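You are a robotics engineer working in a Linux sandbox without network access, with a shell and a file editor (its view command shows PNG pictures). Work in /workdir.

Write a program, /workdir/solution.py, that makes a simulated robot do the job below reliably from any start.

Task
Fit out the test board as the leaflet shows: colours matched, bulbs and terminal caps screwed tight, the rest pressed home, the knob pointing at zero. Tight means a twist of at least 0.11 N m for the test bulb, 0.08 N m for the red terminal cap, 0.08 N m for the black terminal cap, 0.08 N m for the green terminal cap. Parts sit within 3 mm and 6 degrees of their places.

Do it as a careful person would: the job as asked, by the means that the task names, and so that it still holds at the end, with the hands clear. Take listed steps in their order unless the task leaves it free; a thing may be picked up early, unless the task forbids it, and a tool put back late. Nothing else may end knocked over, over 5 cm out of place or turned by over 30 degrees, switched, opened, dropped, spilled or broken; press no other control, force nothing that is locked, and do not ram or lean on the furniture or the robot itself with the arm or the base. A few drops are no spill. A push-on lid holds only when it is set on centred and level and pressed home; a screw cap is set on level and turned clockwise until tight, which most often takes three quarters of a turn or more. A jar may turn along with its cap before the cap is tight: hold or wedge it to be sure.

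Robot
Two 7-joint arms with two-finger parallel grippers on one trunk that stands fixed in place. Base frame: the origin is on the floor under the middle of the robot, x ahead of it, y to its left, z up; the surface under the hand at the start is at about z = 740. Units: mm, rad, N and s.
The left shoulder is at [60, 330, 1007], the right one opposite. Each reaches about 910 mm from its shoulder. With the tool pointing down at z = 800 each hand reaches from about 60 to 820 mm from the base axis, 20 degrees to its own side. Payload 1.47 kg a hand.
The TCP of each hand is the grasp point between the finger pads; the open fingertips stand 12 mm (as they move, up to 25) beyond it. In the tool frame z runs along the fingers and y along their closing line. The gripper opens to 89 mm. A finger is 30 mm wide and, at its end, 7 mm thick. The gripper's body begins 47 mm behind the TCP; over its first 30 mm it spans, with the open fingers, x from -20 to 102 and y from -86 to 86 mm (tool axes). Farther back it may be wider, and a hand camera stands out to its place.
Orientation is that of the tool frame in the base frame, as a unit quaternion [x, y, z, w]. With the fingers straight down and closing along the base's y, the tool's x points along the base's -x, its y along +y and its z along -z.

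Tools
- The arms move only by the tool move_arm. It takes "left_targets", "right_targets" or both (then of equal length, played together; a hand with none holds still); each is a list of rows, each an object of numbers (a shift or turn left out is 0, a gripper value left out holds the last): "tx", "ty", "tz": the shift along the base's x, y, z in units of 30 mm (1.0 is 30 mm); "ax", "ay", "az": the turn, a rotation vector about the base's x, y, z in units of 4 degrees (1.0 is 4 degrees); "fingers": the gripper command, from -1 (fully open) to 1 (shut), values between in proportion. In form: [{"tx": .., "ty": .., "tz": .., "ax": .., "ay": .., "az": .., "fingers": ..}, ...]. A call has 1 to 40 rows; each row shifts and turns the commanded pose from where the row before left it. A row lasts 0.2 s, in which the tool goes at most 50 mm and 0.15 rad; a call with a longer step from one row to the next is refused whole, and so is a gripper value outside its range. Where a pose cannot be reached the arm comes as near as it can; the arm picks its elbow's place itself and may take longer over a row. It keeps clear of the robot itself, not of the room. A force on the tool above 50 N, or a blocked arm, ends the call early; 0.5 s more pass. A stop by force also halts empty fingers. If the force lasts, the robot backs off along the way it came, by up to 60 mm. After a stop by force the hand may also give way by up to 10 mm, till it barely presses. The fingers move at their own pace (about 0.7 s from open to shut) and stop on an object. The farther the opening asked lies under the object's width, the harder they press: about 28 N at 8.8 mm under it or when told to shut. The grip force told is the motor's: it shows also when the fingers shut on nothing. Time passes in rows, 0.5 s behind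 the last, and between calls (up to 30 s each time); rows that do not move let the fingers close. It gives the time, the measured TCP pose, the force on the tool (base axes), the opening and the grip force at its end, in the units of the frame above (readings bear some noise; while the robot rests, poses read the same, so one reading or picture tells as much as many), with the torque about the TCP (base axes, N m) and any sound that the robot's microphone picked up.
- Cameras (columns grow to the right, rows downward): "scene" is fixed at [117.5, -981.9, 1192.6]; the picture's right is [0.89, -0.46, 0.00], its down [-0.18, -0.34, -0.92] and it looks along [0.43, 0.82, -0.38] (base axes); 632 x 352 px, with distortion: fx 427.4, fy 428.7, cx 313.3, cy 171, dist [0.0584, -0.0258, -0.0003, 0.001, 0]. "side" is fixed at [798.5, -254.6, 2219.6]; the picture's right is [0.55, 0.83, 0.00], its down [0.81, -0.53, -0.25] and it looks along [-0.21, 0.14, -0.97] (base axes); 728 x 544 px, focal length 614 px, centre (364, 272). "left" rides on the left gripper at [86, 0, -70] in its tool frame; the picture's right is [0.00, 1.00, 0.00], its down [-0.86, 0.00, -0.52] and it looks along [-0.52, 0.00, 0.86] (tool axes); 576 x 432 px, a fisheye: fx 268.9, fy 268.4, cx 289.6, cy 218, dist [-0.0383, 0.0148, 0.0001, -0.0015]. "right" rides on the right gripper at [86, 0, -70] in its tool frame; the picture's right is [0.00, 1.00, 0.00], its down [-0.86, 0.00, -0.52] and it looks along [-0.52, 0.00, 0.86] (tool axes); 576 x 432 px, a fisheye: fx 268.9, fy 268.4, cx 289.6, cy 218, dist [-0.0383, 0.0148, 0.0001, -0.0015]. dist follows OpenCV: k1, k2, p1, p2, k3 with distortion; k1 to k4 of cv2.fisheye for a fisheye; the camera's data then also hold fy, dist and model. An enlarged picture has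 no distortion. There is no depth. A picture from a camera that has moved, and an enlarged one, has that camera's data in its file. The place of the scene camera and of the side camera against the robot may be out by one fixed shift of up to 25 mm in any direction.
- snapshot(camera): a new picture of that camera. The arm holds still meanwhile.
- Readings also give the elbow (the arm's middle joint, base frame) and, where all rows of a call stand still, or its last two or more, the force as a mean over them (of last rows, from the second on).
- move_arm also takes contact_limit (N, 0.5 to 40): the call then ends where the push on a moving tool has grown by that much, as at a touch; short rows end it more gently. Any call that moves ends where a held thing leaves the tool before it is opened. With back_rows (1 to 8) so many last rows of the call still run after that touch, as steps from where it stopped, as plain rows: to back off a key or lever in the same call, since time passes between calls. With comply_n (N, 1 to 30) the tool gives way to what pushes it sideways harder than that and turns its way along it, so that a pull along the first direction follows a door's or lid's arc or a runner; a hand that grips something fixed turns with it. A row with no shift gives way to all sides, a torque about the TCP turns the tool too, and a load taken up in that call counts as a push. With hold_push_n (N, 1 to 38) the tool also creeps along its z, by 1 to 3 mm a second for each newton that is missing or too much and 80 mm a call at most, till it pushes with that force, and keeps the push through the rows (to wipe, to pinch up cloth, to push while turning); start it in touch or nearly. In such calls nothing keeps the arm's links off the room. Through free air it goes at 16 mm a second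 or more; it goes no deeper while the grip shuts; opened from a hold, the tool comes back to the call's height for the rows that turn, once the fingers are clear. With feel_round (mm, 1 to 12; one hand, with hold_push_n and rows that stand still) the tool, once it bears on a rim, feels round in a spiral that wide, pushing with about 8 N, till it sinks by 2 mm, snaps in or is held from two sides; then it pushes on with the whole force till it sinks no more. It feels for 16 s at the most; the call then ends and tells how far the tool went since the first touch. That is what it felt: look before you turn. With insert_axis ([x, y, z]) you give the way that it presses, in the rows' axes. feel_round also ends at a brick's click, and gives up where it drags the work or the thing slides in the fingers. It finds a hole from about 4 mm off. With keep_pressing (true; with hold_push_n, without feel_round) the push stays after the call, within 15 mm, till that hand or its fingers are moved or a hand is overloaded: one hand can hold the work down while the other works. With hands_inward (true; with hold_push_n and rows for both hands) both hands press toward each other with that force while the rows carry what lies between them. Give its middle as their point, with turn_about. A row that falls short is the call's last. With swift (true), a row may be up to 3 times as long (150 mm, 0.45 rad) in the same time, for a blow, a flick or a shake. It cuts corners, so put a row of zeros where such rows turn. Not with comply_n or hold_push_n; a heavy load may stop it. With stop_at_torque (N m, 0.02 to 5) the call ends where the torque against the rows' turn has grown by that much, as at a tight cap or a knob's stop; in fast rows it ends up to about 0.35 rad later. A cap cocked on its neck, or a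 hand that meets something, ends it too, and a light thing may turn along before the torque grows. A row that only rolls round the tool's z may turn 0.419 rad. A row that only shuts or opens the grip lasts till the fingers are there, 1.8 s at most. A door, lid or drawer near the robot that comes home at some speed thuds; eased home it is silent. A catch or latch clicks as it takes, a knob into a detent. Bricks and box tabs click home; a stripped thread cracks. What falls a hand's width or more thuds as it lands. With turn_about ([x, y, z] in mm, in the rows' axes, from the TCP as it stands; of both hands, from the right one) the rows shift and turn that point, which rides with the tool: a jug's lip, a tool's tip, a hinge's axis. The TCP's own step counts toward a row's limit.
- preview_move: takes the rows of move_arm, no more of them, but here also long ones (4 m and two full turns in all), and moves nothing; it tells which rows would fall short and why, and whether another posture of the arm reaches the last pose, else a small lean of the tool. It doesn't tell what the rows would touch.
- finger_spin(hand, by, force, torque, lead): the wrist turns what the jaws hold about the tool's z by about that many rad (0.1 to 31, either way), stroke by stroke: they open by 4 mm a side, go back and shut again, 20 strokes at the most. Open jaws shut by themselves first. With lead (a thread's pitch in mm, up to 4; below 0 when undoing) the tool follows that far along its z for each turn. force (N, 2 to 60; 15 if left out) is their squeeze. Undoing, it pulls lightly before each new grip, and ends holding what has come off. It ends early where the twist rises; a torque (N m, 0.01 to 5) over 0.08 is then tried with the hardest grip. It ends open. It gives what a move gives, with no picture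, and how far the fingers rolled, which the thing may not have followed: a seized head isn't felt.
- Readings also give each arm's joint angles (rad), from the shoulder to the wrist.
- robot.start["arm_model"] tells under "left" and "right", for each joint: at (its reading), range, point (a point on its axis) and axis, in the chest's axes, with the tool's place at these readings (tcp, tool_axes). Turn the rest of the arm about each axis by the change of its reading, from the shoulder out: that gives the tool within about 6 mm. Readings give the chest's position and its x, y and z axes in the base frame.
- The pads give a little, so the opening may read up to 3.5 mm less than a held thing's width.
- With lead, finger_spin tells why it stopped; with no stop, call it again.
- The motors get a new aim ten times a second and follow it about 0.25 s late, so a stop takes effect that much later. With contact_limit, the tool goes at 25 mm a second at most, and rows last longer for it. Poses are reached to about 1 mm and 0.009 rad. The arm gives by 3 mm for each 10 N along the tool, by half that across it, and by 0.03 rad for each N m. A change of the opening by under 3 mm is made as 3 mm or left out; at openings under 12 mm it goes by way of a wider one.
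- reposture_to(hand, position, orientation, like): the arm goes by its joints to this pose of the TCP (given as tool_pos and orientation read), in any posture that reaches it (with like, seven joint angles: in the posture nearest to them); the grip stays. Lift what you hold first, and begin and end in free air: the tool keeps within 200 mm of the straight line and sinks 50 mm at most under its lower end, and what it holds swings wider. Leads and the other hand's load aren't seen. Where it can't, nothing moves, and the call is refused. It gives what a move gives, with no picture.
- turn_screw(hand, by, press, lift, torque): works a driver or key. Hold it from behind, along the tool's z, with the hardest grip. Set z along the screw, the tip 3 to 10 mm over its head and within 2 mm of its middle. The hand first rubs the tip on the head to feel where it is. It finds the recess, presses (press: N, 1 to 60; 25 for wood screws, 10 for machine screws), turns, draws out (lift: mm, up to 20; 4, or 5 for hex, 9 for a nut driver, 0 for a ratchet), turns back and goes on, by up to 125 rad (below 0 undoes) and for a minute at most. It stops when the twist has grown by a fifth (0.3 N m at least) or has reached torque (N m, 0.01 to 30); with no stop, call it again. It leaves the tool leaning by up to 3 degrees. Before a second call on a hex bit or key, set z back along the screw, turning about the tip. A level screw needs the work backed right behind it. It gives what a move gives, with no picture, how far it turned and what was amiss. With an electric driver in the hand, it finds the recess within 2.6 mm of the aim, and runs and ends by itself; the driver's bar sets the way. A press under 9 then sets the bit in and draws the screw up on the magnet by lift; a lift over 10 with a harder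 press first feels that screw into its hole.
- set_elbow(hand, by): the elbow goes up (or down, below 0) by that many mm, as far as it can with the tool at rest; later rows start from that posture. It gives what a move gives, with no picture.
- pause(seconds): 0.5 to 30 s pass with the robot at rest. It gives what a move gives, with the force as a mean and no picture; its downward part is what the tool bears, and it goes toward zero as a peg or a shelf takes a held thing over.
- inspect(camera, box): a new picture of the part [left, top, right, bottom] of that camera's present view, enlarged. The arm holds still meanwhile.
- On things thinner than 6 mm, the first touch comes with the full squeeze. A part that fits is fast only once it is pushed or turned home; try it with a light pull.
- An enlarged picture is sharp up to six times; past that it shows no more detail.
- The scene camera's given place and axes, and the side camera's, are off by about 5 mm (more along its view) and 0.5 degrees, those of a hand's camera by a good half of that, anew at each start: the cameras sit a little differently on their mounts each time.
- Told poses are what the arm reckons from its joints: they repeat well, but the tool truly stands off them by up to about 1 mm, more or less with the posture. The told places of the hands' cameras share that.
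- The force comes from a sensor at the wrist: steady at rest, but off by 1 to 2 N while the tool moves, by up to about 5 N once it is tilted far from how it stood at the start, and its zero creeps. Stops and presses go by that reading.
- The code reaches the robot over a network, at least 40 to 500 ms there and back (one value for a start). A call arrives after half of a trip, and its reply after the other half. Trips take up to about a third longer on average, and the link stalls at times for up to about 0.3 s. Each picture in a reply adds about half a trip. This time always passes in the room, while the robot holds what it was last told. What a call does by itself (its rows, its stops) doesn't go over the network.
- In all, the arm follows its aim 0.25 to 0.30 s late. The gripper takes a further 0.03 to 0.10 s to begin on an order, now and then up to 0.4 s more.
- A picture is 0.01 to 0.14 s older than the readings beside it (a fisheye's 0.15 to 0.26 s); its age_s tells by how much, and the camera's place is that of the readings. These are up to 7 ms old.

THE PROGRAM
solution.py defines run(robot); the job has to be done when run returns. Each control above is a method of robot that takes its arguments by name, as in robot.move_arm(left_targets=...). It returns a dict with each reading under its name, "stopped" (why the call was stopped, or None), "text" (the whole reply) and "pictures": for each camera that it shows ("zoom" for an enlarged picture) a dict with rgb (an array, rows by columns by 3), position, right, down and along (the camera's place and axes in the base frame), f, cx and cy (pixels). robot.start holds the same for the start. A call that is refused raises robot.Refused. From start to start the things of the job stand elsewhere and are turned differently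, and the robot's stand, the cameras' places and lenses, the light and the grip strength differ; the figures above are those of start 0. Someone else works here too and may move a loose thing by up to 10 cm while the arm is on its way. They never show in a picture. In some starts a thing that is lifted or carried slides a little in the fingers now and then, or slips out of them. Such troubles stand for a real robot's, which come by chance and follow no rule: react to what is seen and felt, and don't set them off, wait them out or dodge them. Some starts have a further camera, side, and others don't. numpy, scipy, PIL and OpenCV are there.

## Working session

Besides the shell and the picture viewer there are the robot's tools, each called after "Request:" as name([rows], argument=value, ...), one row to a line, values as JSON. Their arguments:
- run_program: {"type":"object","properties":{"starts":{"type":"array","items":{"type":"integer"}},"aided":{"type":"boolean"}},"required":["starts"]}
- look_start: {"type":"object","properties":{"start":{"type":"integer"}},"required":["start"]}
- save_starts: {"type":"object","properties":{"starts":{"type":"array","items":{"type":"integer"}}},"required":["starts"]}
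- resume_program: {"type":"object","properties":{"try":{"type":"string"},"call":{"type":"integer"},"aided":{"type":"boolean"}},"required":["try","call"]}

Start 0 reads:
time: 0.0
left_tool_pos: [379.1, 97.1, 1105.6]
left_orientation: [0.0, 1.0, 0.0, 0.0]
left_ft_force: [0.0, 0.0, 0.0]
left_ft_torque: [0.0, 0.0, 0.0]
left_width: 88.7
left_gripper_force: 0.1
left_joint angles: [0.873, -0.279, -0.202, 1.925, -0.056, 1.491, -2.459]
left_elbow: [48.1, 361.0, 1303.2]
right_tool_pos: [432.7, -163.9, 1052.6]
right_orientation: [0.0, 1.0, 0.001, 0.001]
right_ft_force: [0.0, 0.0, 0.0]
right_ft_torque: [0.0, 0.0, 0.0]
right_width: 88.7
right_gripper_force: 0.1
right_joint angles: [1.487, -0.424, -0.883, 2.039, -0.328, 1.391, -2.431]
right_elbow: [92.9, -423.0, 1288.0]
chest position: [-0.1, -0.1, 1007.0]
chest axes: [[1.0, 0.0004, 0.0], [-0.0004, 1.0, 0.0], [0.0, 0.0, 1.0]]
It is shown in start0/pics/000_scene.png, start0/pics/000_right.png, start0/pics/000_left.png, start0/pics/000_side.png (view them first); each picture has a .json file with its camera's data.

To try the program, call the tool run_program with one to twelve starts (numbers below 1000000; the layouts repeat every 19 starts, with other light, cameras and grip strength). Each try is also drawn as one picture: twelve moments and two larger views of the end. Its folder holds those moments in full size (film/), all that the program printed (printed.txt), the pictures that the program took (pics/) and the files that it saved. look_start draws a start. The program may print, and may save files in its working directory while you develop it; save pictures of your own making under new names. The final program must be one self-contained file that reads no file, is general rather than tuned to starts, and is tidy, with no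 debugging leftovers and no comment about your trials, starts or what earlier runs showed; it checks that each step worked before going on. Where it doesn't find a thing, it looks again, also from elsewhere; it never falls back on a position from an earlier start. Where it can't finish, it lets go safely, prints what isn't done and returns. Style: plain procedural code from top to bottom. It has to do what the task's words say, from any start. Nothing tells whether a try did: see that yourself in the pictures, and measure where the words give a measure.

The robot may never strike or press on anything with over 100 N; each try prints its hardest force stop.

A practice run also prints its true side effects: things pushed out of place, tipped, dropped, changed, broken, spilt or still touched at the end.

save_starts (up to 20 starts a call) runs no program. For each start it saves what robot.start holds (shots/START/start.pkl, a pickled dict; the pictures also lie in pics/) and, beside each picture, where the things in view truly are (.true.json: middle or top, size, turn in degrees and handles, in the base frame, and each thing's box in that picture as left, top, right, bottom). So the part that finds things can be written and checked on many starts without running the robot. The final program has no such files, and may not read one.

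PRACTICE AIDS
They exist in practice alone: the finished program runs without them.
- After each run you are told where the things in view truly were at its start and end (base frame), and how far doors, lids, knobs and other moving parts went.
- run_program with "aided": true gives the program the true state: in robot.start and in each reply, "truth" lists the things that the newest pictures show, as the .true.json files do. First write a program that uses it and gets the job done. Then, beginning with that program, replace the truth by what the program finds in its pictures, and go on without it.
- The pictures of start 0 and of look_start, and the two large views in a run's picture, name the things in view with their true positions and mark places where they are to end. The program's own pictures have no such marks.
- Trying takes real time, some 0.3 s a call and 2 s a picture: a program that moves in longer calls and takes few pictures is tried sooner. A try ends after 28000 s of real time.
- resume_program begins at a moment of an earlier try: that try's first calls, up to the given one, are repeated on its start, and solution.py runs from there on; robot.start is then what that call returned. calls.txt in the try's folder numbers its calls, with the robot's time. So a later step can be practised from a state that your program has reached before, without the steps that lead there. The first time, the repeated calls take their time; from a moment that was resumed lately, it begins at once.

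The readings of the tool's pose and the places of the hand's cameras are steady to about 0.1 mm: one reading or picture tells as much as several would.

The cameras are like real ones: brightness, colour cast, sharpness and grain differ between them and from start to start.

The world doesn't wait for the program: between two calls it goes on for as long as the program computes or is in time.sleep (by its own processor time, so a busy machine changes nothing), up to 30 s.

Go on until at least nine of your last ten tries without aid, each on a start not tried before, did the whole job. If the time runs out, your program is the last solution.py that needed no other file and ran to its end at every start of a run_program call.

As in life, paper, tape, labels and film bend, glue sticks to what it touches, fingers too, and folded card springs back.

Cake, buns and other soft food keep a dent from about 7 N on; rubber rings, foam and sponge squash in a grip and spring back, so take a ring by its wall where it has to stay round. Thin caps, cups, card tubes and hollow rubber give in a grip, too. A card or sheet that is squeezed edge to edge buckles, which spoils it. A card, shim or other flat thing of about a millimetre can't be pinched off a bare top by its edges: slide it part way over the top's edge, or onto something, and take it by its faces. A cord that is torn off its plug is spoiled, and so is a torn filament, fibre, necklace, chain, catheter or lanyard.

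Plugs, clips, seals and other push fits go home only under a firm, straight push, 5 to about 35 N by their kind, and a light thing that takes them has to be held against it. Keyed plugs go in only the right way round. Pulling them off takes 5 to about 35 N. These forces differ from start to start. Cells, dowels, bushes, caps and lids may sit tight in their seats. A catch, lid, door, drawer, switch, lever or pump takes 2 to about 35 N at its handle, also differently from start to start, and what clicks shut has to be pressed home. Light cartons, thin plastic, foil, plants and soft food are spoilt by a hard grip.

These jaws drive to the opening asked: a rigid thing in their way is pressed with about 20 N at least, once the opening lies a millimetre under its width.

```bash
cd /workdir; ls -laR . | head -50; cat start0/pics/*.json; nproc; python3 -V; python3 -c "import cv2, scipy, numpy; print(cv2.__version__, scipy.__version__, numpy.__version__)"
```

```text
.:
total 16
drwxr-xr-x  4 agent agent 4096 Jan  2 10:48 .
drwxr-xr-x 22 root  root  4096 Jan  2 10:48 ..
drwxr-xr-x  2 agent agent 4096 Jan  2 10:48 pics
drwxr-xr-x  3 agent agent 4096 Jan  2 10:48 start0

./pics:
total 8
drwxr-xr-x 2 agent agent 4096 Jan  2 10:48 .
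drwxr-xr-x 4 agent agent 4096 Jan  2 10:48 ..

./start0:
total 12
drwxr-xr-x 3 agent agent 4096 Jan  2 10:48 .
drwxr-xr-x 4 agent agent 4096 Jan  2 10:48 ..
drwxr-xr-x 2 agent agent 4096 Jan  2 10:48 pics

./start0/pics:
total 1728
drwxr-xr-x 2 agent agent   4096 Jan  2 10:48 .
drwxr-xr-x 3 agent agent   4096 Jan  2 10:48 ..
-rw-r--r-- 1 agent agent    269 Jan  1  1970 000_left.json
-rw-r--r-- 1 agent agent 370891 Jan  1  1970 000_left.png
-rw-r--r-- 1 agent agent    271 Jan  1  1970 000_right.json
-rw-r--r-- 1 agent agent 405635 Jan  1  1970 000_right.png
-rw-r--r-- 1 agent agent    275 Jan  1  1970 000_scene.json
-rw-r--r-- 1 agent agent 319080 Jan  1  1970 000_scene.png
-rw-r--r-- 1 agent agent    192 Jan  1  1970 000_side.json
-rw-r--r-- 1 agent agent 640731 Jan  1  1970 000_side.png
{"position": [292.7, 96.0, 1175.9], "right": [0.0004, 1.0, 0.0008], "down": [0.8561, -0.0008, 0.5169], "along": [0.5169, 0.0005, -0.8561], "f": 268.9, "cx": 289.6, "cy": 218.0, "fy": 268.4, "dist": [-0.0383, 0.0148, 0.0001, -0.0015], "model": "fisheye", "age_s": 0.182}{"position": [346.3, -163.5, 1122.4], "right": [0.0007, 1.0, 0.0022], "down": [0.8557, -0.0018, 0.5175], "along": [0.5175, 0.0016, -0.8557], "f": 268.9, "cx": 289.6, "cy": 218.0, "fy": 268.4, "dist": [-0.0383, 0.0148, 0.0001, -0.0015], "model": "fisheye", "age_s": 0.212}{"position": [117.5, -981.9, 1192.6], "right": [0.8862, -0.4634, 0.0], "down": [-0.1773, -0.3391, -0.9239], "along": [0.4281, 0.8187, -0.3826], "f": 427.4, "cx": 313.3, "cy": 171.0, "fy": 428.7, "dist": [0.0584, -0.0258, -0.0003, 0.001, 0], "model": "radial", "age_s": 0.039}{"position": [798.5, -254.6, 2219.6], "right": [0.5518, 0.834, 0.0], "down": [0.8071, -0.534, -0.2518], "along": [-0.21, 0.1389, -0.9678], "f": 613.6, "cx": 364.0, "cy": 272.0, "age_s": 0.042}2
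Python 3.13.15
4.12.0 1.16.1 2.3.5
```

View /workdir/start0/pics/000_scene.png

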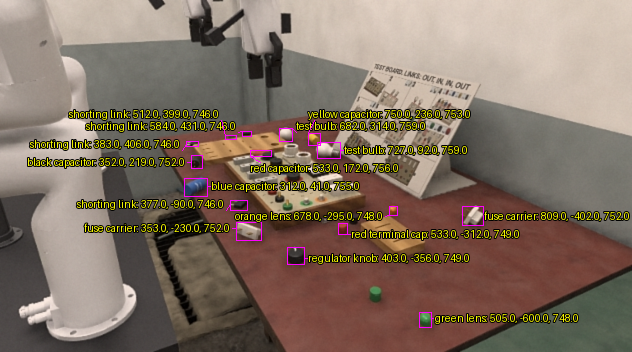

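View /workdir/start0/pics/000_right.png

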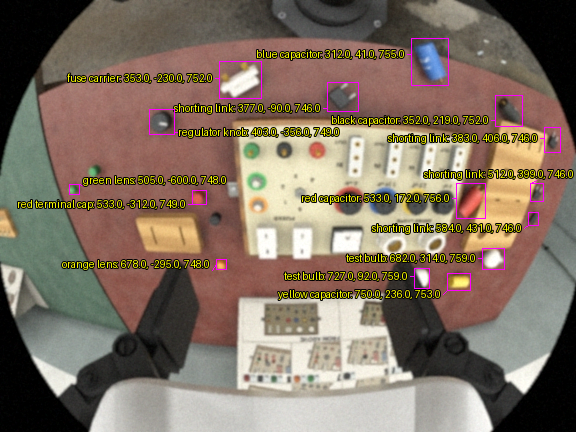

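View /workdir/start0/pics/000_left.png

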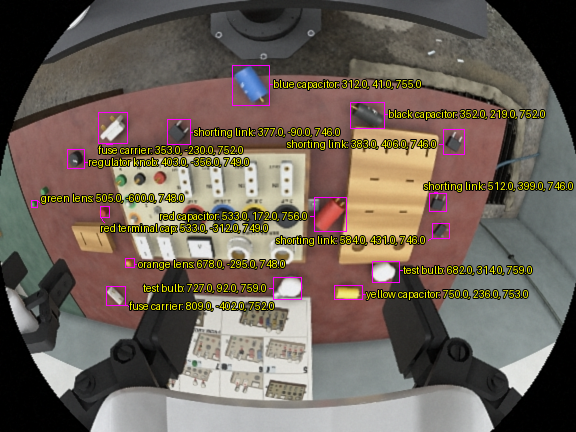

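View /workdir/start0/pics/000_side.png

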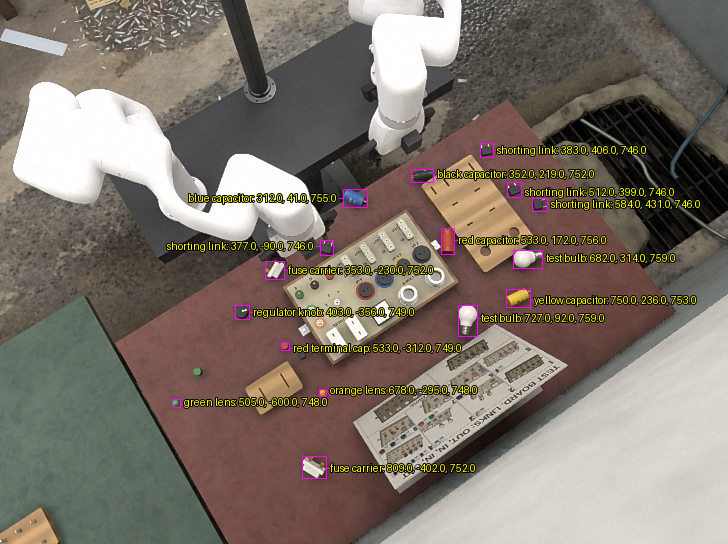

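Request:
save_starts(starts=[0,1,2,3,4,5,6,7,8,9,10,11,12,13,14,15,16,17,18])

```text
shots/0: start.pkl, pics/000_scene.true.json, pics/000_right.true.json, pics/000_left.true.json, pics/000_side.true.json
shots/1: start.pkl, pics/000_scene.true.json, pics/000_right.true.json, pics/000_left.true.json, pics/000_side.true.json
shots/2: start.pkl, pics/000_scene.true.json, pics/000_right.true.json, pics/000_left.true.json, pics/000_side.true.json
shots/3: start.pkl, pics/000_scene.true.json, pics/000_right.true.json, pics/000_left.true.json, pics/000_side.true.json
shots/4: start.pkl, pics/000_scene.true.json, pics/000_right.true.json, pics/000_left.true.json, pics/000_side.true.json
shots/5: start.pkl, pics/000_scene.true.json, pics/000_right.true.json, pics/000_left.true.json, pics/000_side.true.json
shots/6: start.pkl, pics/000_scene.true.json, pics/000_right.true.json, pics/000_left.true.json, pics/000_side.true.json
shots/7: start.pkl, pics/000_scene.true.json, pics/000_right.true.json, pics/000_left.true.json, pics/000_side.true.json
shots/8: start.pkl, pics/000_scene.true.json, pics/000_right.true.json, pics/000_left.true.json, pics/000_side.true.json
shots/9: start.pkl, pics/000_scene.true.json, pics/000_right.true.json, pics/000_left.true.json, pics/000_side.true.json
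shots/10: start.pkl, pics/000_scene.true.json, pics/000_right.true.json, pics/000_left.true.json, pics/000_side.true.json
shots/11: start.pkl, pics/000_scene.true.json, pics/000_right.true.json, pics/000_left.true.json, pics/000_side.true.json
shots/12: start.pkl, pics/000_scene.true.json, pics/000_right.true.json, pics/000_left.true.json, pics/000_side.true.json
shots/13: start.pkl, pics/000_scene.true.json, pics/000_right.true.json, pics/000_left.true.json, pics/000_side.true.json
shots/14: start.pkl, pics/000_scene.true.json, pics/000_right.true.json, pics/000_left.true.json, pics/000_side.true.json
shots/15: start.pkl, pics/000_scene.true.json, pics/000_right.true.json, pics/000_left.true.json, pics/000_side.true.json
shots/16: start.pkl, pics/000_scene.true.json, pics/000_right.true.json, pics/000_left.true.json, pics/000_side.true.json
shots/17: start.pkl, pics/000_scene.true.json, pics/000_right.true.json, pics/000_left.true.json, pics/000_side.true.json
shots/18: start.pkl, pics/000_scene.true.json, pics/000_right.true.json, pics/000_left.true.json, pics/000_side.true.json
```

Request:
look_start(start=1)

```text
time: 0.0
left_tool_pos: [385.0, 73.7, 1055.4]
left_orientation: [-0.001, 1.0, 0.0, 0.0]
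left_ft_force: [0.0, 0.0, 0.0]
left_ft_torque: [0.0, 0.0, 0.0]
left_width: 88.8
left_gripper_force: 0.0
left_joint angles: [0.695, -0.223, -0.024, 2.023, -0.005, 1.342, -2.468]
left_elbow: [50.1, 340.1, 1303.9]
right_tool_pos: [463.5, -309.2, 1010.0]
right_orientation: [0.0, 1.0, 0.0, 0.0]
right_ft_force: [0.0, 0.0, 0.0]
right_ft_torque: [0.0, 0.0, 0.0]
right_width: 88.8
right_gripper_force: 0.0
right_joint angles: [1.236, -0.508, -0.991, 2.152, -0.435, 1.311, -2.716]
right_elbow: [62.9, -454.9, 1276.9]
chest position: [-0.1, -0.1, 1007.2]
chest axes: [[1.0, 0.0004, 0.0], [-0.0004, 1.0, 0.0], [0.0, 0.0, 1.0]]
pictures: runs/002_start1/pics/000_scene.png, runs/002_start1/pics/000_right.png, runs/002_start1/pics/000_left.png, runs/002_start1/pics/000_side.png
```

```bash
cd /workdir; ls shots/0 shots/0/pics; python3 -c "
import json,pickle
for c in ['side','left']:
    d=json.load(open('shots/0/pics/000_%s.true.json'%c))
    print(type(d))
    for t in (d if isinstance(d,list) else d.items()): print(t)
s=pickle.load(open('shots/0/start.pkl','rb'))
for k,v in s.items():
    if k!='pictures': print(k,v)
print({k:(v.shape if hasattr(v,'shape') else v) for k,v in s['pictures']['left'].items()})
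"
```

```text
shots/0:
pics
start.pkl

shots/0/pics:
000_left.json
000_left.png
000_left.true.json
000_right.json
000_right.png
000_right.true.json
000_scene.json
000_scene.png
000_scene.true.json
000_side.json
000_side.png
000_side.true.json
<class 'dict'>
('time_s', 0.0)
('things', [{'name': 'test bulb', 'centre': [682.0, 314.0, 759.0], 'size': [45.0, 45.0, 75.0], 'yaw': 134.0, 'tilt': 79, 'foot_top_z': [723.0, 795.0], 'box': [513, 250, 542, 268]}, {'name': 'test bulb', 'centre': [727.0, 92.0, 759.0], 'size': [45.0, 45.0, 75.0], 'yaw': 22.0, 'tilt': 79, 'foot_top_z': [723.0, 795.0], 'box': [458, 305, 477, 336]}, {'name': 'fuse carrier', 'centre': [353.0, -230.0, 752.0], 'size': [24.0, 54.0, 36.0], 'yaw': 28.0, 'tilt': 108, 'foot_top_z': [735.0, 769.0], 'box': [265, 261, 284, 279]}, {'name': 'fuse carrier', 'centre': [809.0, -402.0, 752.0], 'size': [24.0, 54.0, 36.0], 'yaw': -63.0, 'tilt': 108, 'foot_top_z': [735.0, 769.0], 'box': [302, 456, 326, 478]}, {'name': 'black capacitor', 'centre': [352.0, 219.0, 752.0], 'size': [25.0, 25.0, 55.0], 'yaw': 66.0, 'tilt': 90, 'foot_top_z': [740.0, 765.0], 'box': [411, 169, 433, 182]}, {'name': 'shorting link', 'centre': [377.0, -90.0, 746.0], 'size': [12.0, 29.0, 34.0], 'yaw': 131.0, 'tilt': 90, 'foot_top_z': [740.0, 752.0], 'box': [320, 240, 333, 255]}, {'name': 'yellow capacitor', 'centre': [750.0, 236.0, 753.0], 'size': [27.0, 27.0, 59.0], 'yaw': -98.0, 'tilt': 90, 'foot_top_z': [740.0, 767.0], 'box': [506, 289, 530, 307]}, {'name': 'shorting link', 'centre': [383.0, 406.0, 746.0], 'size': [12.0, 29.0, 34.0], 'yaw': 158.0, 'tilt': 90, 'foot_top_z': [740.0, 752.0], 'box': [480, 143, 493, 157]}, {'name': 'blue capacitor', 'centre': [312.0, 41.0, 755.0], 'size': [30.0, 30.0, 61.0], 'yaw': 123.0, 'tilt': 90, 'foot_top_z': [738.0,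 772.0], 'box': [343, 189, 367, 207]}, {'name': 'shorting link', 'centre': [584.0, 431.0, 746.0], 'size': [12.0, 29.0, 34.0], 'yaw': 65.0, 'tilt': 90, 'foot_top_z': [740.0, 752.0], 'box': [532, 198, 547, 211]}, {'name': 'red capacitor', 'centre': [533.0, 172.0, 756.0], 'size': [32.0, 32.0, 65.0], 'yaw': 55.0, 'tilt': 90, 'foot_top_z': [733.0, 778.0], 'box': [441, 228, 454, 254]}, {'name': 'shorting link', 'centre': [512.0, 399.0, 746.0], 'size': [12.0, 29.0, 34.0], 'yaw': 169.0, 'tilt': 90, 'foot_top_z': [740.0, 752.0], 'box': [507, 182, 521, 197]}, {'name': 'regulator knob', 'centre': [403.0, -356.0, 749.0], 'size': [32.0, 32.0, 19.0], 'yaw': -16.0, 'tilt': 0, 'foot_top_z': [740.0, 759.0], 'box': [235, 305, 249, 319]}, {'name': 'orange lens', 'centre': [678.0, -295.0, 748.0], 'size': [17.0, 17.0, 16.0], 'yaw': -98.0, 'tilt': 0, 'foot_top_z': [740.0, 756.0], 'box': [319, 389, 326, 396]}, {'name': 'green lens', 'centre': [505.0, -600.0, 748.0], 'size': [17.0, 17.0, 16.0], 'yaw': -159.0, 'tilt': 0, 'foot_top_z': [740.0, 756.0], 'box': [172, 399, 180, 407]}, {'name': 'red terminal cap', 'centre': [533.0, -312.0, 749.0], 'size': [19.0, 19.0, 18.0], 'yaw': 167.0, 'tilt': 0, 'foot_top_z': [740.0, 758.0], 'box': [281, 342, 289, 350]}])
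<class 'dict'>
('time_s', 0.0)
('things', [{'name': 'test bulb', 'centre': [682.0, 314.0, 759.0], 'size': [45.0, 45.0, 75.0], 'yaw': 134.0, 'tilt': 79, 'foot_top_z': [723.0, 795.0], 'box': [372, 261, 399, 282]}, {'name': 'test bulb', 'centre': [727.0, 92.0, 759.0], 'size': [45.0, 45.0, 75.0], 'yaw': 22.0, 'tilt': 79, 'foot_top_z': [723.0, 795.0], 'box': [273, 277, 301, 299]}, {'name': 'fuse carrier', 'centre': [353.0, -230.0, 752.0], 'size': [24.0, 54.0, 36.0], 'yaw': 28.0, 'tilt': 108, 'foot_top_z': [735.0, 769.0], 'box': [98, 112, 127, 143]}, {'name': 'fuse carrier', 'centre': [809.0, -402.0, 752.0], 'size': [24.0, 54.0, 36.0], 'yaw': -63.0, 'tilt': 108, 'foot_top_z': [735.0, 769.0], 'box': [106, 286, 125, 305]}, {'name': 'black capacitor', 'centre': [352.0, 219.0, 752.0], 'size': [25.0, 25.0, 55.0], 'yaw': 66.0, 'tilt': 90, 'foot_top_z': [740.0, 765.0], 'box': [350, 102, 384, 128]}, {'name': 'shorting link', 'centre': [377.0, -90.0, 746.0], 'size': [12.0, 29.0, 34.0], 'yaw': 131.0, 'tilt': 90, 'foot_top_z': [740.0, 752.0], 'box': [167, 119, 190, 144]}, {'name': 'yellow capacitor', 'centre': [750.0, 236.0, 753.0], 'size': [27.0, 27.0, 59.0], 'yaw': -98.0, 'tilt': 90, 'foot_top_z': [740.0, 767.0], 'box': [334, 285, 362, 299]}, {'name': 'shorting link', 'centre': [383.0, 406.0, 746.0], 'size': [12.0, 29.0, 34.0], 'yaw': 158.0, 'tilt': 90, 'foot_top_z': [740.0, 752.0], 'box': [443, 129, 464, 154]}, {'name': 'blue capacitor', 'centre': [312.0, 41.0, 755.0], 'size': [30.0, 30.0, 61.0], 'yaw': 123.0, 'tilt': 90, 'foot_top_z': [738.0, 772.0], 'box': [232, 65, 269, 105]}, {'name': 'shorting link', 'centre': [584.0, 431.0, 746.0], 'size': [12.0, 29.0, 34.0], 'yaw': 65.0, 'tilt': 90, 'foot_top_z': [740.0, 752.0], 'box': [432, 223, 449, 238]}, {'name': 'red capacitor', 'centre':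 [533.0, 172.0, 756.0], 'size': [32.0, 32.0, 65.0], 'yaw': 55.0, 'tilt': 90, 'foot_top_z': [733.0, 778.0], 'box': [314, 197, 346, 231]}, {'name': 'shorting link', 'centre': [512.0, 399.0, 746.0], 'size': [12.0, 29.0, 34.0], 'yaw': 169.0, 'tilt': 90, 'foot_top_z': [740.0, 752.0], 'box': [429, 193, 446, 211]}, {'name': 'regulator knob', 'centre': [403.0, -356.0, 749.0], 'size': [32.0, 32.0, 19.0], 'yaw': -16.0, 'tilt': 0, 'foot_top_z': [740.0, 759.0], 'box': [67, 149, 84, 168]}, {'name': 'orange lens', 'centre': [678.0, -295.0, 748.0], 'size': [17.0, 17.0, 16.0], 'yaw': -98.0, 'tilt': 0, 'foot_top_z': [740.0, 756.0], 'box': [125, 258, 134, 267]}, {'name': 'green lens', 'centre': [505.0, -600.0, 748.0], 'size': [17.0, 17.0, 16.0], 'yaw': -159.0, 'tilt': 0, 'foot_top_z': [740.0, 756.0], 'box': [31, 200, 37, 207]}, {'name': 'red terminal cap', 'centre': [533.0, -312.0, 749.0], 'size': [19.0, 19.0, 18.0], 'yaw': 167.0, 'tilt': 0, 'foot_top_z': [740.0, 758.0], 'box': [100, 206, 109, 217]}])
stopped None
text time: 0.0
left_tool_pos: [379.1, 97.1, 1105.6]
left_orientation: [0.0, 1.0, 0.0, 0.0]
left_ft_force: [0.0, 0.0, 0.0]
left_ft_torque: [0.0, 0.0, 0.0]
left_width: 88.7
left_gripper_force: 0.1
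left_joint angles: [0.873, -0.279, -0.202, 1.925, -0.056, 1.491, -2.459]
left_elbow: [48.1, 361.0, 1303.2]
right_tool_pos: [432.7, -163.9, 1052.6]
right_orientation: [0.0, 1.0, 0.001, 0.001]
right_ft_force: [0.0, 0.0, 0.0]
right_ft_torque: [0.0, 0.0, 0.0]
right_width: 88.7
right_gripper_force: 0.1
right_joint angles: [1.487, -0.424, -0.883, 2.039, -0.328, 1.391, -2.431]
right_elbow: [92.9, -423.0, 1288.0]
chest position: [-0.1, -0.1, 1007.0]
chest axes: [[1.0, 0.0004, 0.0], [-0.0004, 1.0, 0.0], [0.0, 0.0, 1.0]]
time 0.0
left_tool_pos [379.1, 97.1, 1105.6]
left_orientation [0.0, 1.0, 0.0, 0.0]
left_ft_force [0.0, 0.0, 0.0]
left_ft_torque [0.0, 0.0, 0.0]
left_width 88.7
left_gripper_force 0.1
left_joint angles [0.873, -0.279, -0.202, 1.925, -0.056, 1.491, -2.459]
left_elbow [48.1, 361.0, 1303.2]
right_tool_pos [432.7, -163.9, 1052.6]
right_orientation [0.0, 1.0, 0.001, 0.001]
right_ft_force [0.0, 0.0, 0.0]
right_ft_torque [0.0, 0.0, 0.0]
right_width 88.7
right_gripper_force 0.1
right_joint angles [1.487, -0.424, -0.883, 2.039, -0.328, 1.391, -2.431]
right_elbow [92.9, -423.0, 1288.0]
chest position [-0.1, -0.1, 1007.0]
chest axes [[1.0, 0.0004, 0.0], [-0.0004, 1.0, 0.0], [0.0, 0.0, 1.0]]
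arm_model {'left': {'at': [0.87319, -0.27873, -0.20228, 1.92475, -0.05585, 1.49069, -2.45847], 'range': [[-3.05433, 3.05433], [-2.02458, 2.05949], [-3.05433, 3.05433], [-0.05236, 3.15905], [-3.05433, 3.05433], [-1.65806, 3.10669], [-3.05433, 3.05433]], 'point': [[60.0, 330.0, 0.0], [60.0, 330.0, 0.0], [8.2, 391.8, 281.7], [48.1, 360.7, 295.8], [320.4, 144.7, 345.4], [320.4, 144.7, 345.4], [379.4, 96.8, 248.4]], 'axis': [[0.0, 0.0, -1.0], [0.7663, 0.6424, 0.0], [0.1768, -0.2108, -0.9614], [0.6266, 0.7774, -0.0553], [-0.7733, 0.629, 0.0804], [0.631, 0.7758, 0.0004], [0.0001, -0.0005, 1.0]], 'slides': [False, False, False, False, False, False, False], 'tcp': [379.4, 96.8, 98.6], 'tool_axes': [[-1.0, -0.0003, 0.0001], [-0.0003, 1.0, 0.0005], [-0.0001, 0.0005, -1.0]]}, 'right': {'at': [1.48632, -0.42394, -0.88279, 2.03854, -0.3283, 1.39015, -2.43142], 'range': [[-3.05433, 3.05433], [-2.02458, 2.05949], [-3.05433, 3.05433], [-0.05236, 3.15905], [-3.05433, 3.05433], [-1.65806, 3.10669], [-3.05433, 3.05433]], 'point': [[60.0, -330.0, 0.0], [60.0, -330.0, 0.0], [49.8, -450.1, 267.1], [92.8, -423.3, 280.8], [374.6, -214.0, 292.0], [374.6, -214.0, 292.0], [432.4, -164.4, 195.2]], 'axis': [[0.0, 0.0, 1.0], [-0.9964, 0.0843, 0.0], [-0.0347, -0.4099, 0.9115], [-0.5733, 0.7552, 0.3178], [0.7463, 0.6414, -0.1778], [-0.6518, 0.7584, 0.0006], [0.001, 0.0016, -1.0]], 'slides': [False, False, False, False, False, False, False], 'tcp': [432.5, -164.1, 45.4], 'tool_axes': [[-1.0, 0.0002, -0.001], [0.0002, 1.0, 0.0016], [0.001, 0.0016, -1.0]]}}
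{'position': (3,), 'right': (3,), 'down': (3,), 'along': (3,), 'f': 268.9, 'cx': 289.6, 'cy': 218.0, 'fy': 268.4, 'dist': (4,), 'model': 'fisheye', 'age_s': 0.182, 'rgb': (432, 576, 3)}
```

View /workdir/runs/002_start1/pics/000_side.png

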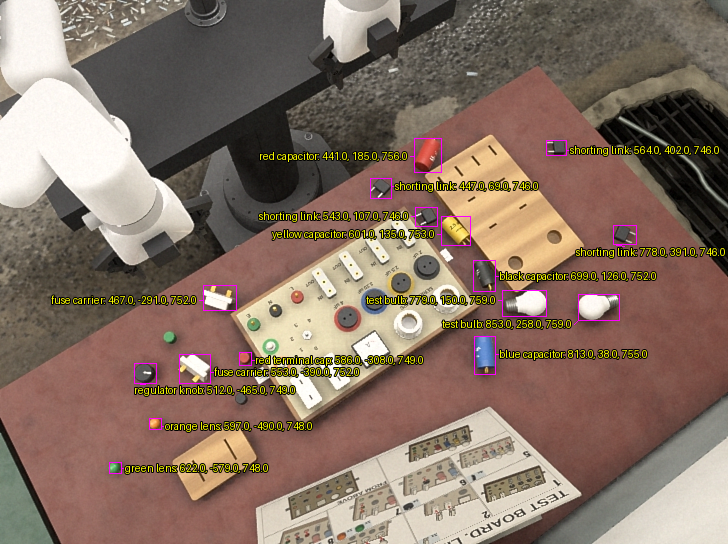

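```bash
cd /workdir; python3 -c "
import json,pickle,cv2,numpy as np
ims=[]
for i in range(19):
    s=pickle.load(open('shots/%d/start.pkl'%i,'rb'))
    p=s['pictures']
    print(i,s['left_tool_pos'],s['right_tool_pos'],s['chest position'],[ (k,p[k]['rgb'].shape[:2],p[k]['f'],p[k].get('model')) for k in p], p['scene']['position'], p['side']['position'] if 'side' in p else None)
    ims.append(cv2.resize(p['side']['rgb'],(728,544))[:,:,::-1])
ims.append(ims[0]*0)
for k in range(0,20,4):
    a=ims[k:k+4]
    cv2.imwrite('pics/sides%d.png'%(k//4),np.vstack([np.hstack(a[:2]),np.hstack(a[2:])]))
"
cat > solution.py <<'E'
import numpy as np
def run(robot):
    r=robot.inspect(camera='side',box=[350,320,570,500])
    print(r['text'])
    r=robot.inspect(camera='scene',box=[345,50,490,200])
    print(r['text'])
    r=robot.inspect(camera='side',box=[275,200,470,370])
    r=robot.inspect(camera='right',box=[230,110,480,270])
    print({k:(v.shape if hasattr(v,'shape') and v.size>9 else v) for k,v in r['pictures']['zoom'].items()})
    r=robot.move_arm(right_targets=[{'tx':1.0}]*3)
    print(r['text'], r.keys(), r['pictures'].keys())
    r=robot.snapshot(camera='right')
    print(r['text'], r.keys(), r['pictures'].keys())
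    print(r.get('truth'))
E
```

```text
0 [379.1, 97.1, 1105.6] [432.7, -163.9, 1052.6] [-0.1, -0.1, 1007.0] [('scene', (352, 632), 427.4, 'radial'), ('right', (432, 576), 268.9, 'fisheye'), ('left', (432, 576), 268.9, 'fisheye'), ('side', (544, 728), 613.6, None)] [ 117.5 -981.9 1192.6] [ 798.5 -254.6 2219.6]
1 [385.0, 73.7, 1055.4] [463.5, -309.2, 1010.0] [-0.1, -0.1, 1007.2] [('scene', (352, 632), 478.6, 'radial'), ('right', (432, 576), 268.9, 'fisheye'), ('left', (432, 576), 268.9, 'fisheye'), ('side', (544, 728), 649.5, None)] [ 100.8 -716.2 1999. ] [ 880.4 -260.3 1845.8]
2 [458.6, 60.9, 1007.1] [474.7, -336.2, 1043.3] [-0.0, -0.2, 1007.1] [('scene', (352, 632), 478.6, 'radial'), ('right', (432, 576), 268.9, 'fisheye'), ('left', (432, 576), 268.9, 'fisheye'), ('side', (544, 728), 718.7, None)] [ -18.9 1009.2 1586.5] [ 287.5  304.6 2203.9]
3 [432.3, 164.5, 1007.2] [425.5, -182.3, 1049.2] [-0.1, 0.1, 1007.2] [('scene', (352, 632), 423.5, 'radial'), ('right', (432, 576), 268.9, 'fisheye'), ('left', (432, 576), 268.9, 'fisheye'), ('side', (544, 728), 612.8, None)] [  188.  -1125.6  1707.8] [ 769.3  -95.4 1880.4]
4 [383.1, 260.1, 1110.0] [385.3, -71.6, 1098.1] [0.0, -0.1, 1007.0] [('scene', (352, 632), 327.1, 'radial'), ('right', (432, 576), 268.9, 'fisheye'), ('left', (432, 576), 268.9, 'fisheye'), ('side', (544, 728), 747.3, None)] [ 644.   826.3 1605.3] [  96.6 -727.1 1848.3]
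5 [431.4, 168.5, 1016.3] [432.2, -166.6, 1023.7] [0.0, -0.2, 1007.1] [('scene', (352, 632), 455.1, 'radial'), ('right', (432, 576), 268.9, 'fisheye'), ('left', (432, 576), 268.9, 'fisheye'), ('side', (544, 728), 747.3, None)] [ 847.  -904.1 1875.2] [  69.3 -175.8 2232.7]
6 [406.7, 221.1, 1032.6] [441.5, -138.3, 1019.2] [0.1, -0.0, 1006.9] [('scene', (352, 632), 417.6, 'radial'), ('right', (432, 576), 268.9, 'fisheye'), ('left', (432, 576), 268.9, 'fisheye'), ('side', (544, 728), 531.7, None)] [ 751.7  575.1 1596.1] [ 235.4 -328.8 1835.3]
7 [423.5, 326.3, 1033.5] [509.3, -92.3, 1029.7] [0.1, -0.0, 1007.1] [('scene', (352, 632), 478.6, 'radial'), ('right', (432, 576), 268.9, 'fisheye'), ('left', (432, 576), 268.9, 'fisheye'), ('side', (544, 728), 747.3, None)] [  33.5 -736.6 1243.8] [ 149.8  -66.3 2234.8]
8 [373.2, 273.3, 1076.6] [458.1, -61.6, 1015.5] [-0.0, 0.2, 1007.0] [('scene', (352, 632), 376.0, 'radial'), ('right', (432, 576), 268.9, 'fisheye'), ('left', (432, 576), 268.9, 'fisheye'), ('side', (544, 728), 521.1, None)] [ 759.6 -631.  1459.6] [ 339.   -76.1 1812.9]
9 [369.6, 130.5, 1088.4] [543.4, -303.2, 1011.6] [0.0, 0.1, 1007.0] [('scene', (352, 632), 324.3, 'radial'), ('right', (432, 576), 268.9, 'fisheye'), ('left', (432, 576), 268.9, 'fisheye'), ('side', (544, 728), 662.2, None)] [ 791.1 -591.7 1577.5] [ 101.3 -745.3 1236.6]
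10 [360.9, 151.2, 1095.3] [438.8, -148.2, 1034.3] [0.1, 0.0, 1007.0] [('scene', (352, 632), 437.7, 'radial'), ('right', (432, 576), 268.9, 'fisheye'), ('left', (432, 576), 268.9, 'fisheye'), ('side', (544, 728), 671.8, None)] [ 766.6  519.1 1656. ] [ 189.1  -41.4 1907.5]
11 [279.3, 665.5, 1034.0] [487.2, -74.0, 1010.9] [-0.0, -0.1, 1007.1] [('scene', (352, 632), 313.0, 'radial'), ('right', (432, 576), 268.9, 'fisheye'), ('left', (432, 576), 268.9, 'fisheye'), ('side', (544, 728), 747.3, None)] [ 316.4 -724.3 1572.2] [ 145.8 -134.5 2267.7]
12 [391.3, 247.4, 1094.0] [382.2, -85.4, 1106.9] [0.1, -0.1, 1007.1] [('scene', (352, 632), 329.3, 'radial'), ('right', (432, 576), 268.9, 'fisheye'), ('left', (432, 576), 268.9, 'fisheye'), ('side', (544, 728), 706.2, None)] [ 301.7 -765.5 1407. ] [  93.2 -279.  2144.2]
13 [441.8, 138.1, 1048.6] [415.0, -204.2, 1061.7] [0.0, -0.1, 1006.9] [('scene', (352, 632), 343.5, 'radial'), ('right', (432, 576), 268.9, 'fisheye'), ('left', (432, 576), 268.9, 'fisheye'), ('side', (544, 728), 582.5, None)] [ 909.3 -730.7 1541.7] [ 315.2  -73.8 1903.8]
14 [403.2, 227.1, 1064.5] [433.4, -162.3, 1059.1] [0.1, -0.2, 1006.9] [('scene', (352, 632), 456.6, 'radial'), ('right', (432, 576), 268.9, 'fisheye'), ('left', (432, 576), 268.9, 'fisheye'), ('side', (544, 728), 669.8, None)] [  225.7 -1209.5  1637. ] [ 169.1 -234.8 1890.2]
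15 [389.0, 250.5, 1051.2] [527.4, -85.9, 1018.9] [0.1, 0.0, 1007.0] [('scene', (352, 632), 478.6, 'radial'), ('right', (432, 576), 268.9, 'fisheye'), ('left', (432, 576), 268.9, 'fisheye'), ('side', (544, 728), 747.3, None)] [  103.8 -1003.8  1613.3] [ 866.4 -209.7 2216.7]
16 [364.3, 285.8, 1100.9] [382.7, -79.4, 1079.9] [-0.1, 0.1, 1007.1] [('scene', (352, 632), 311.3, 'radial'), ('right', (432, 576), 268.9, 'fisheye'), ('left', (432, 576), 268.9, 'fisheye'), ('side', (544, 728), 747.3, None)] [ 747.3 -478.8 1704.1] [  76.  -161.6 2182.8]
17 [412.6, 209.0, 1031.8] [416.4, -203.8, 1058.4] [0.0, 0.1, 1007.0] [('scene', (352, 632), 406.7, 'radial'), ('right', (432, 576), 268.9, 'fisheye'), ('left', (432, 576), 268.9, 'fisheye'), ('side', (544, 728), 572.0, None)] [ 147.6 -794.8 1396.9] [ 121.6   62.4 1858.1]
18 [420.0, 194.4, 1016.5] [451.8, -102.4, 1043.5] [-0.1, -0.0, 1006.9] [('scene', (352, 632), 413.6, 'radial'), ('right', (432, 576), 268.9, 'fisheye'), ('left', (432, 576), 268.9, 'fisheye'), ('side', (544, 728), 628.4, None)] [ 309.6 -810.  1408.6] [ 375.6  -20.8 1882. ]
```

Request:
run_program(starts=[0], aided=true)

```text
start 0: the program ran to its end; ended at 6 s after 6 calls; force stops 0; side effects: none; picture: runs/003_start0/film.png
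truly, at the start (base frame, mm): test bulb middle [682.0, 314.0, 759.0], turned 134.0 degrees; test bulb middle [727.0, 92.0, 759.0], turned 22.0 degrees; fuse carrier middle [353.0, -230.0, 752.0], turned 28.0 degrees; fuse carrier middle [809.0, -402.0, 752.0], turned -63.0 degrees; black capacitor middle [352.0, 219.0, 752.0], turned 66.0 degrees; shorting link middle [377.0, -90.0, 746.0], turned 131.0 degrees; yellow capacitor middle [750.0, 236.0, 753.0], turned -98.0 degrees; shorting link middle [383.0, 406.0, 746.0], turned 158.0 degrees; blue capacitor middle [312.0, 41.0, 755.0], turned 123.0 degrees; shorting link middle [584.0, 431.0, 746.0], turned 65.0 degrees; red capacitor middle [533.0, 172.0, 756.0], turned 55.0 degrees; shorting link middle [512.0, 399.0, 746.0], turned 169.0 degrees; regulator knob middle [403.0, -356.0, 749.0], turned -16.0 degrees; orange lens middle [678.0, -295.0, 748.0], turned -98.0 degrees; green lens middle [505.0, -600.0, 748.0], turned -159.0 degrees; red terminal cap middle [533.0, -312.0, 749.0], turned 167.0 degrees
truly, at the end (base frame, mm): test bulb middle [682.0, 314.0, 759.0], turned 134.0 degrees; test bulb middle [727.0, 92.0, 759.0], turned 22.0 degrees; fuse carrier middle [353.0, -230.0, 752.0], turned 28.0 degrees; fuse carrier middle [809.0, -402.0, 752.0], turned -63.0 degrees; black capacitor middle [352.0, 219.0, 752.0], turned 66.0 degrees; shorting link middle [377.0, -90.0, 746.0], turned 131.0 degrees; yellow capacitor middle [750.0, 236.0, 753.0], turned -98.0 degrees; shorting link middle [383.0, 406.0, 746.0], turned 158.0 degrees; blue capacitor middle [312.0, 41.0, 755.0], turned 123.0 degrees; shorting link middle [584.0, 431.0, 746.0], turned 65.0 degrees; red capacitor middle [533.0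, 172.0, 756.0], turned 55.0 degrees; shorting link middle [512.0, 399.0, 746.0], turned 169.0 degrees; regulator knob middle [403.0, -356.0, 749.0], turned -16.0 degrees; orange lens middle [678.0, -295.0, 748.0], turned -98.0 degrees; green lens middle [505.0, -600.0, 748.0], turned -159.0 degrees; red terminal cap middle [533.0, -312.0, 749.0], turned 167.0 degrees
t joints allow a turn about the tool's z of", 'chest position', 'chest axes', 'truth', 'pictures']) dict_keys([])
taken dict_keys(['stopped', 'text', 'taken', 'truth', 'pictures']) dict_keys(['right'])
[{'name': 'test bulb', 'centre': [682.0, 314.0, 759.0], 'size': [45.0, 45.0, 75.0], 'yaw': 134.0, 'tilt': 79, 'foot_top_z': [723.0, 795.0]}, {'name': 'test bulb', 'centre': [727.0, 92.0, 759.0], 'size': [45.0, 45.0, 75.0], 'yaw': 22.0, 'tilt': 79, 'foot_top_z': [723.0, 795.0]}, {'name': 'fuse carrier', 'centre': [353.0, -230.0, 752.0], 'size': [24.0, 54.0, 36.0], 'yaw': 28.0, 'tilt': 108, 'foot_top_z': [735.0, 769.0]}, {'name': 'fuse carrier', 'centre': [809.0, -402.0, 752.0], 'size': [24.0, 54.0, 36.0], 'yaw': -63.0, 'tilt': 108, 'foot_top_z': [735.0, 769.0]}, {'name': 'black capacitor', 'centre': [352.0, 219.0, 752.0], 'size': [25.0, 25.0, 55.0], 'yaw': 66.0, 'tilt': 90, 'foot_top_z': [740.0, 765.0]}, {'name': 'shorting link', 'centre': [377.0, -90.0, 746.0], 'size': [12.0, 29.0, 34.0], 'yaw': 131.0, 'tilt': 90, 'foot_top_z': [740.0, 752.0]}, {'name': 'yellow capacitor', 'centre': [750.0, 236.0, 753.0], 'size': [27.0, 27.0, 59.0], 'yaw': -98.0, 'tilt': 90, 'foot_top_z': [740.0, 767.0]}, {'name': 'shorting link', 'centre': [383.0, 406.0, 746.0], 'size': [12.0, 29.0, 34.0], 'yaw': 158.0, 'tilt': 90, 'foot_top_z': [740.0, 752.0]}, {'name': 'blue capacitor', 'centre': [312.0, 41.0, 755.0], 'size': [30.0, 30.0,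 61.0], 'yaw': 123.0, 'tilt': 90, 'foot_top_z': [738.0, 772.0]}, {'name': 'shorting link', 'centre': [584.0, 431.0, 746.0], 'size': [12.0, 29.0, 34.0], 'yaw': 65.0, 'tilt': 90, 'foot_top_z': [740.0, 752.0]}, {'name': 'red capacitor', 'centre': [533.0, 172.0, 756.0], 'size': [32.0, 32.0, 65.0], 'yaw': 55.0, 'tilt': 90, 'foot_top_z': [733.0, 778.0]}, {'name': 'shorting link', 'centre': [512.0, 399.0, 746.0], 'size': [12.0, 29.0, 34.0], 'yaw': 169.0, 'tilt': 90, 'foot_top_z': [740.0, 752.0]}, {'name': 'regulator knob', 'centre': [403.0, -356.0, 749.0], 'size': [32.0, 32.0, 19.0], 'yaw': -16.0, 'tilt': 0, 'foot_top_z': [740.0, 759.0]}, {'name': 'orange lens', 'centre': [678.0, -295.0, 748.0], 'size': [17.0, 17.0, 16.0], 'yaw': -98.0, 'tilt': 0, 'foot_top_z': [740.0, 756.0]}, {'name': 'green lens', 'centre': [505.0, -600.0, 748.0], 'size': [17.0, 17.0, 16.0], 'yaw': -159.0, 'tilt': 0, 'foot_top_z': [740.0, 756.0]}, {'name': 'red terminal cap', 'centre': [533.0, -312.0, 749.0], 'size': [19.0, 19.0, 18.0], 'yaw': 167.0, 'tilt': 0, 'foot_top_z': [740.0, 758.0]}]
```

```bash
cd /workdir; ls -R runs/003_start0; head -c 5000 runs/003_start0/printed.txt; cat runs/003_start0/calls.txt
```

```text
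runs/003_start0:
calls.txt
film
film.png
pics
printed.txt
solution.py

runs/003_start0/film:
00_0s.png
01_0s.png
02_0s.png
03_5s.png
04_5s.png
05_5s.png
06_5s.png
07_5s.png
08_5s.png
09_6s.png
10_6s.png
11_6s.png

runs/003_start0/pics:
000_left.json
000_left.png
000_right.json
000_right.png
000_scene.json
000_scene.png
000_side.json
000_side.png
001_zoom.json
001_zoom.png
002_zoom.json
002_zoom.png
003_zoom.json
003_zoom.png
004_zoom.json
004_zoom.png
007_right.json
007_right.png
3.02 times; it has an f, cx and cy of its own
2.36 times; it has an f, cx and cy of its own
{'position': array([ 346.2, -163.6, 1122.4]), 'right': array([0.0011, 1.    , 0.0022]), 'down': array([ 0.8557, -0.0021,  0.5175]), 'along': array([ 0.5175,  0.0014, -0.8557]), 'f': 482.9, 'cx': 116.1, 'cy': 359.5, 'age_s': 0.194, 'rgb': (576, 576, 3)}
time: 5.1
left_tool_pos: [379.3, 96.8, 1105.7]
left_orientation: [0.0, 1.0, 0.0, 0.0]
left_ft_force: [-0.1, 0.0, -0.1]
left_ft_torque: [0.01, -0.01, 0.01]
left_width: 88.7
left_gripper_force: 0.1
left_joint angles: [0.873, -0.278, -0.202, 1.923, -0.056, 1.491, -2.457]
left_elbow: [47.9, 360.0, 1303.1]
right_tool_pos: [522.4, -164.7, 1052.5]
right_orientation: [-0.001, 1.0, 0.001, 0.001]
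right_ft_force: [0.0, -0.1, 0.2]
right_ft_torque: [0.0, 0.0, 0.0]
right_width: 88.7
right_gripper_force: 0.1
right_joint angles: [1.548, 0.115, -1.269, 1.751, 0.113, 1.356, -2.887]
right_elbow: [111.0, -281.9, 1295.9]
right joints allow a turn about the tool's z of: [6.283, -0.175]
chest position: [-0.1, -0.1, 1007.0]
chest axes: [[1.0, 0.0, 0.0], [0.0, 1.0, 0.0], [0.0, 0.0, 1.0]] dict_keys(['stopped', 'text', 'time', 'left_tool_pos', 'left_orientation', 'left_ft_force', 'left_ft_torque', 'left_width', 'left_gripper_force', 'left_joint angles', 'left_elbow', 'right_tool_pos', 'right_orientation', 'right_ft_force', 'right_ft_torque', 'right_width', 'right_gripper_force', 'right_joint angles', 'right_elbow', "right joints allow a turn about the tool's z of", 'chest position', 'chest axes', 'truth', 'pictures']) dict_keys([])
taken dict_keys(['stopped', 'text', 'taken', 'truth', 'pictures']) dict_keys(['right'])
[{'name': 'test bulb', 'centre': [682.0, 314.0, 759.0], 'size': [45.0, 45.0, 75.0], 'yaw': 134.0, 'tilt': 79, 'foot_top_z': [723.0, 795.0]}, {'name': 'test bulb', 'centre': [727.0, 92.0, 759.0], 'size': [45.0, 45.0, 75.0], 'yaw': 22.0, 'tilt': 79, 'foot_top_z': [723.0, 795.0]}, {'name': 'fuse carrier', 'centre': [353.0, -230.0, 752.0], 'size': [24.0, 54.0, 36.0], 'yaw': 28.0, 'tilt': 108, 'foot_top_z': [735.0, 769.0]}, {'name': 'fuse carrier', 'centre': [809.0, -402.0, 752.0], 'size': [24.0, 54.0, 36.0], 'yaw': -63.0, 'tilt': 108, 'foot_top_z': [735.0, 769.0]}, {'name': 'black capacitor', 'centre': [352.0, 219.0, 752.0], 'size': [25.0, 25.0, 55.0], 'yaw': 66.0, 'tilt': 90, 'foot_top_z': [740.0, 765.0]}, {'name': 'shorting link', 'centre': [377.0, -90.0, 746.0], 'size': [12.0, 29.0, 34.0], 'yaw': 131.0, 'tilt': 90, 'foot_top_z': [740.0, 752.0]}, {'name': 'yellow capacitor',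 'centre': [750.0, 236.0, 753.0], 'size': [27.0, 27.0, 59.0], 'yaw': -98.0, 'tilt': 90, 'foot_top_z': [740.0, 767.0]}, {'name': 'shorting link', 'centre': [383.0, 406.0, 746.0], 'size': [12.0, 29.0, 34.0], 'yaw': 158.0, 'tilt': 90, 'foot_top_z': [740.0, 752.0]}, {'name': 'blue capacitor', 'centre': [312.0, 41.0, 755.0], 'size': [30.0, 30.0, 61.0], 'yaw': 123.0, 'tilt': 90, 'foot_top_z': [738.0, 772.0]}, {'name': 'shorting link', 'centre': [584.0, 431.0, 746.0], 'size': [12.0, 29.0, 34.0], 'yaw': 65.0, 'tilt': 90, 'foot_top_z': [740.0, 752.0]}, {'name': 'red capacitor', 'centre': [533.0, 172.0, 756.0], 'size': [32.0, 32.0, 65.0], 'yaw': 55.0, 'tilt': 90, 'foot_top_z': [733.0, 778.0]}, {'name': 'shorting link', 'centre': [512.0, 399.0, 746.0], 'size': [12.0, 29.0, 34.0], 'yaw': 169.0, 'tilt': 90, 'foot_top_z': [740.0, 752.0]}, {'name': 'regulator knob', 'centre': [403.0, -356.0, 749.0], 'size': [32.0, 32.0, 19.0], 'yaw': -16.0, 'tilt': 0, 'foot_top_z': [740.0, 759.0]}, {'name': 'orange lens', 'centre': [678.0, -295.0, 748.0], 'size': [17.0, 17.0, 16.0], 'yaw': -98.0, 'tilt': 0, 'foot_top_z': [740.0, 756.0]}, {'name': 'green lens', 'centre': [505.0, -600.0, 748.0], 'size': [17.0, 17.0, 16.0], 'yaw': -159.0, 'tilt': 0, 'foot_top_z': [740.0, 756.0]}, {'name': 'red terminal cap', 'centre': [533.0, -312.0, 749.0], 'size': [19.0, 19.0, 18.0], 'yaw': 167.0, 'tilt': 0, 'foot_top_z': [740.0, 758.0]}]
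1 0.3 s inspect
2 1.0 s inspect
3 1.8 s inspect
4 2.5 s inspect
5 5.1 s move_arm
6 5.7 s snapshot
```

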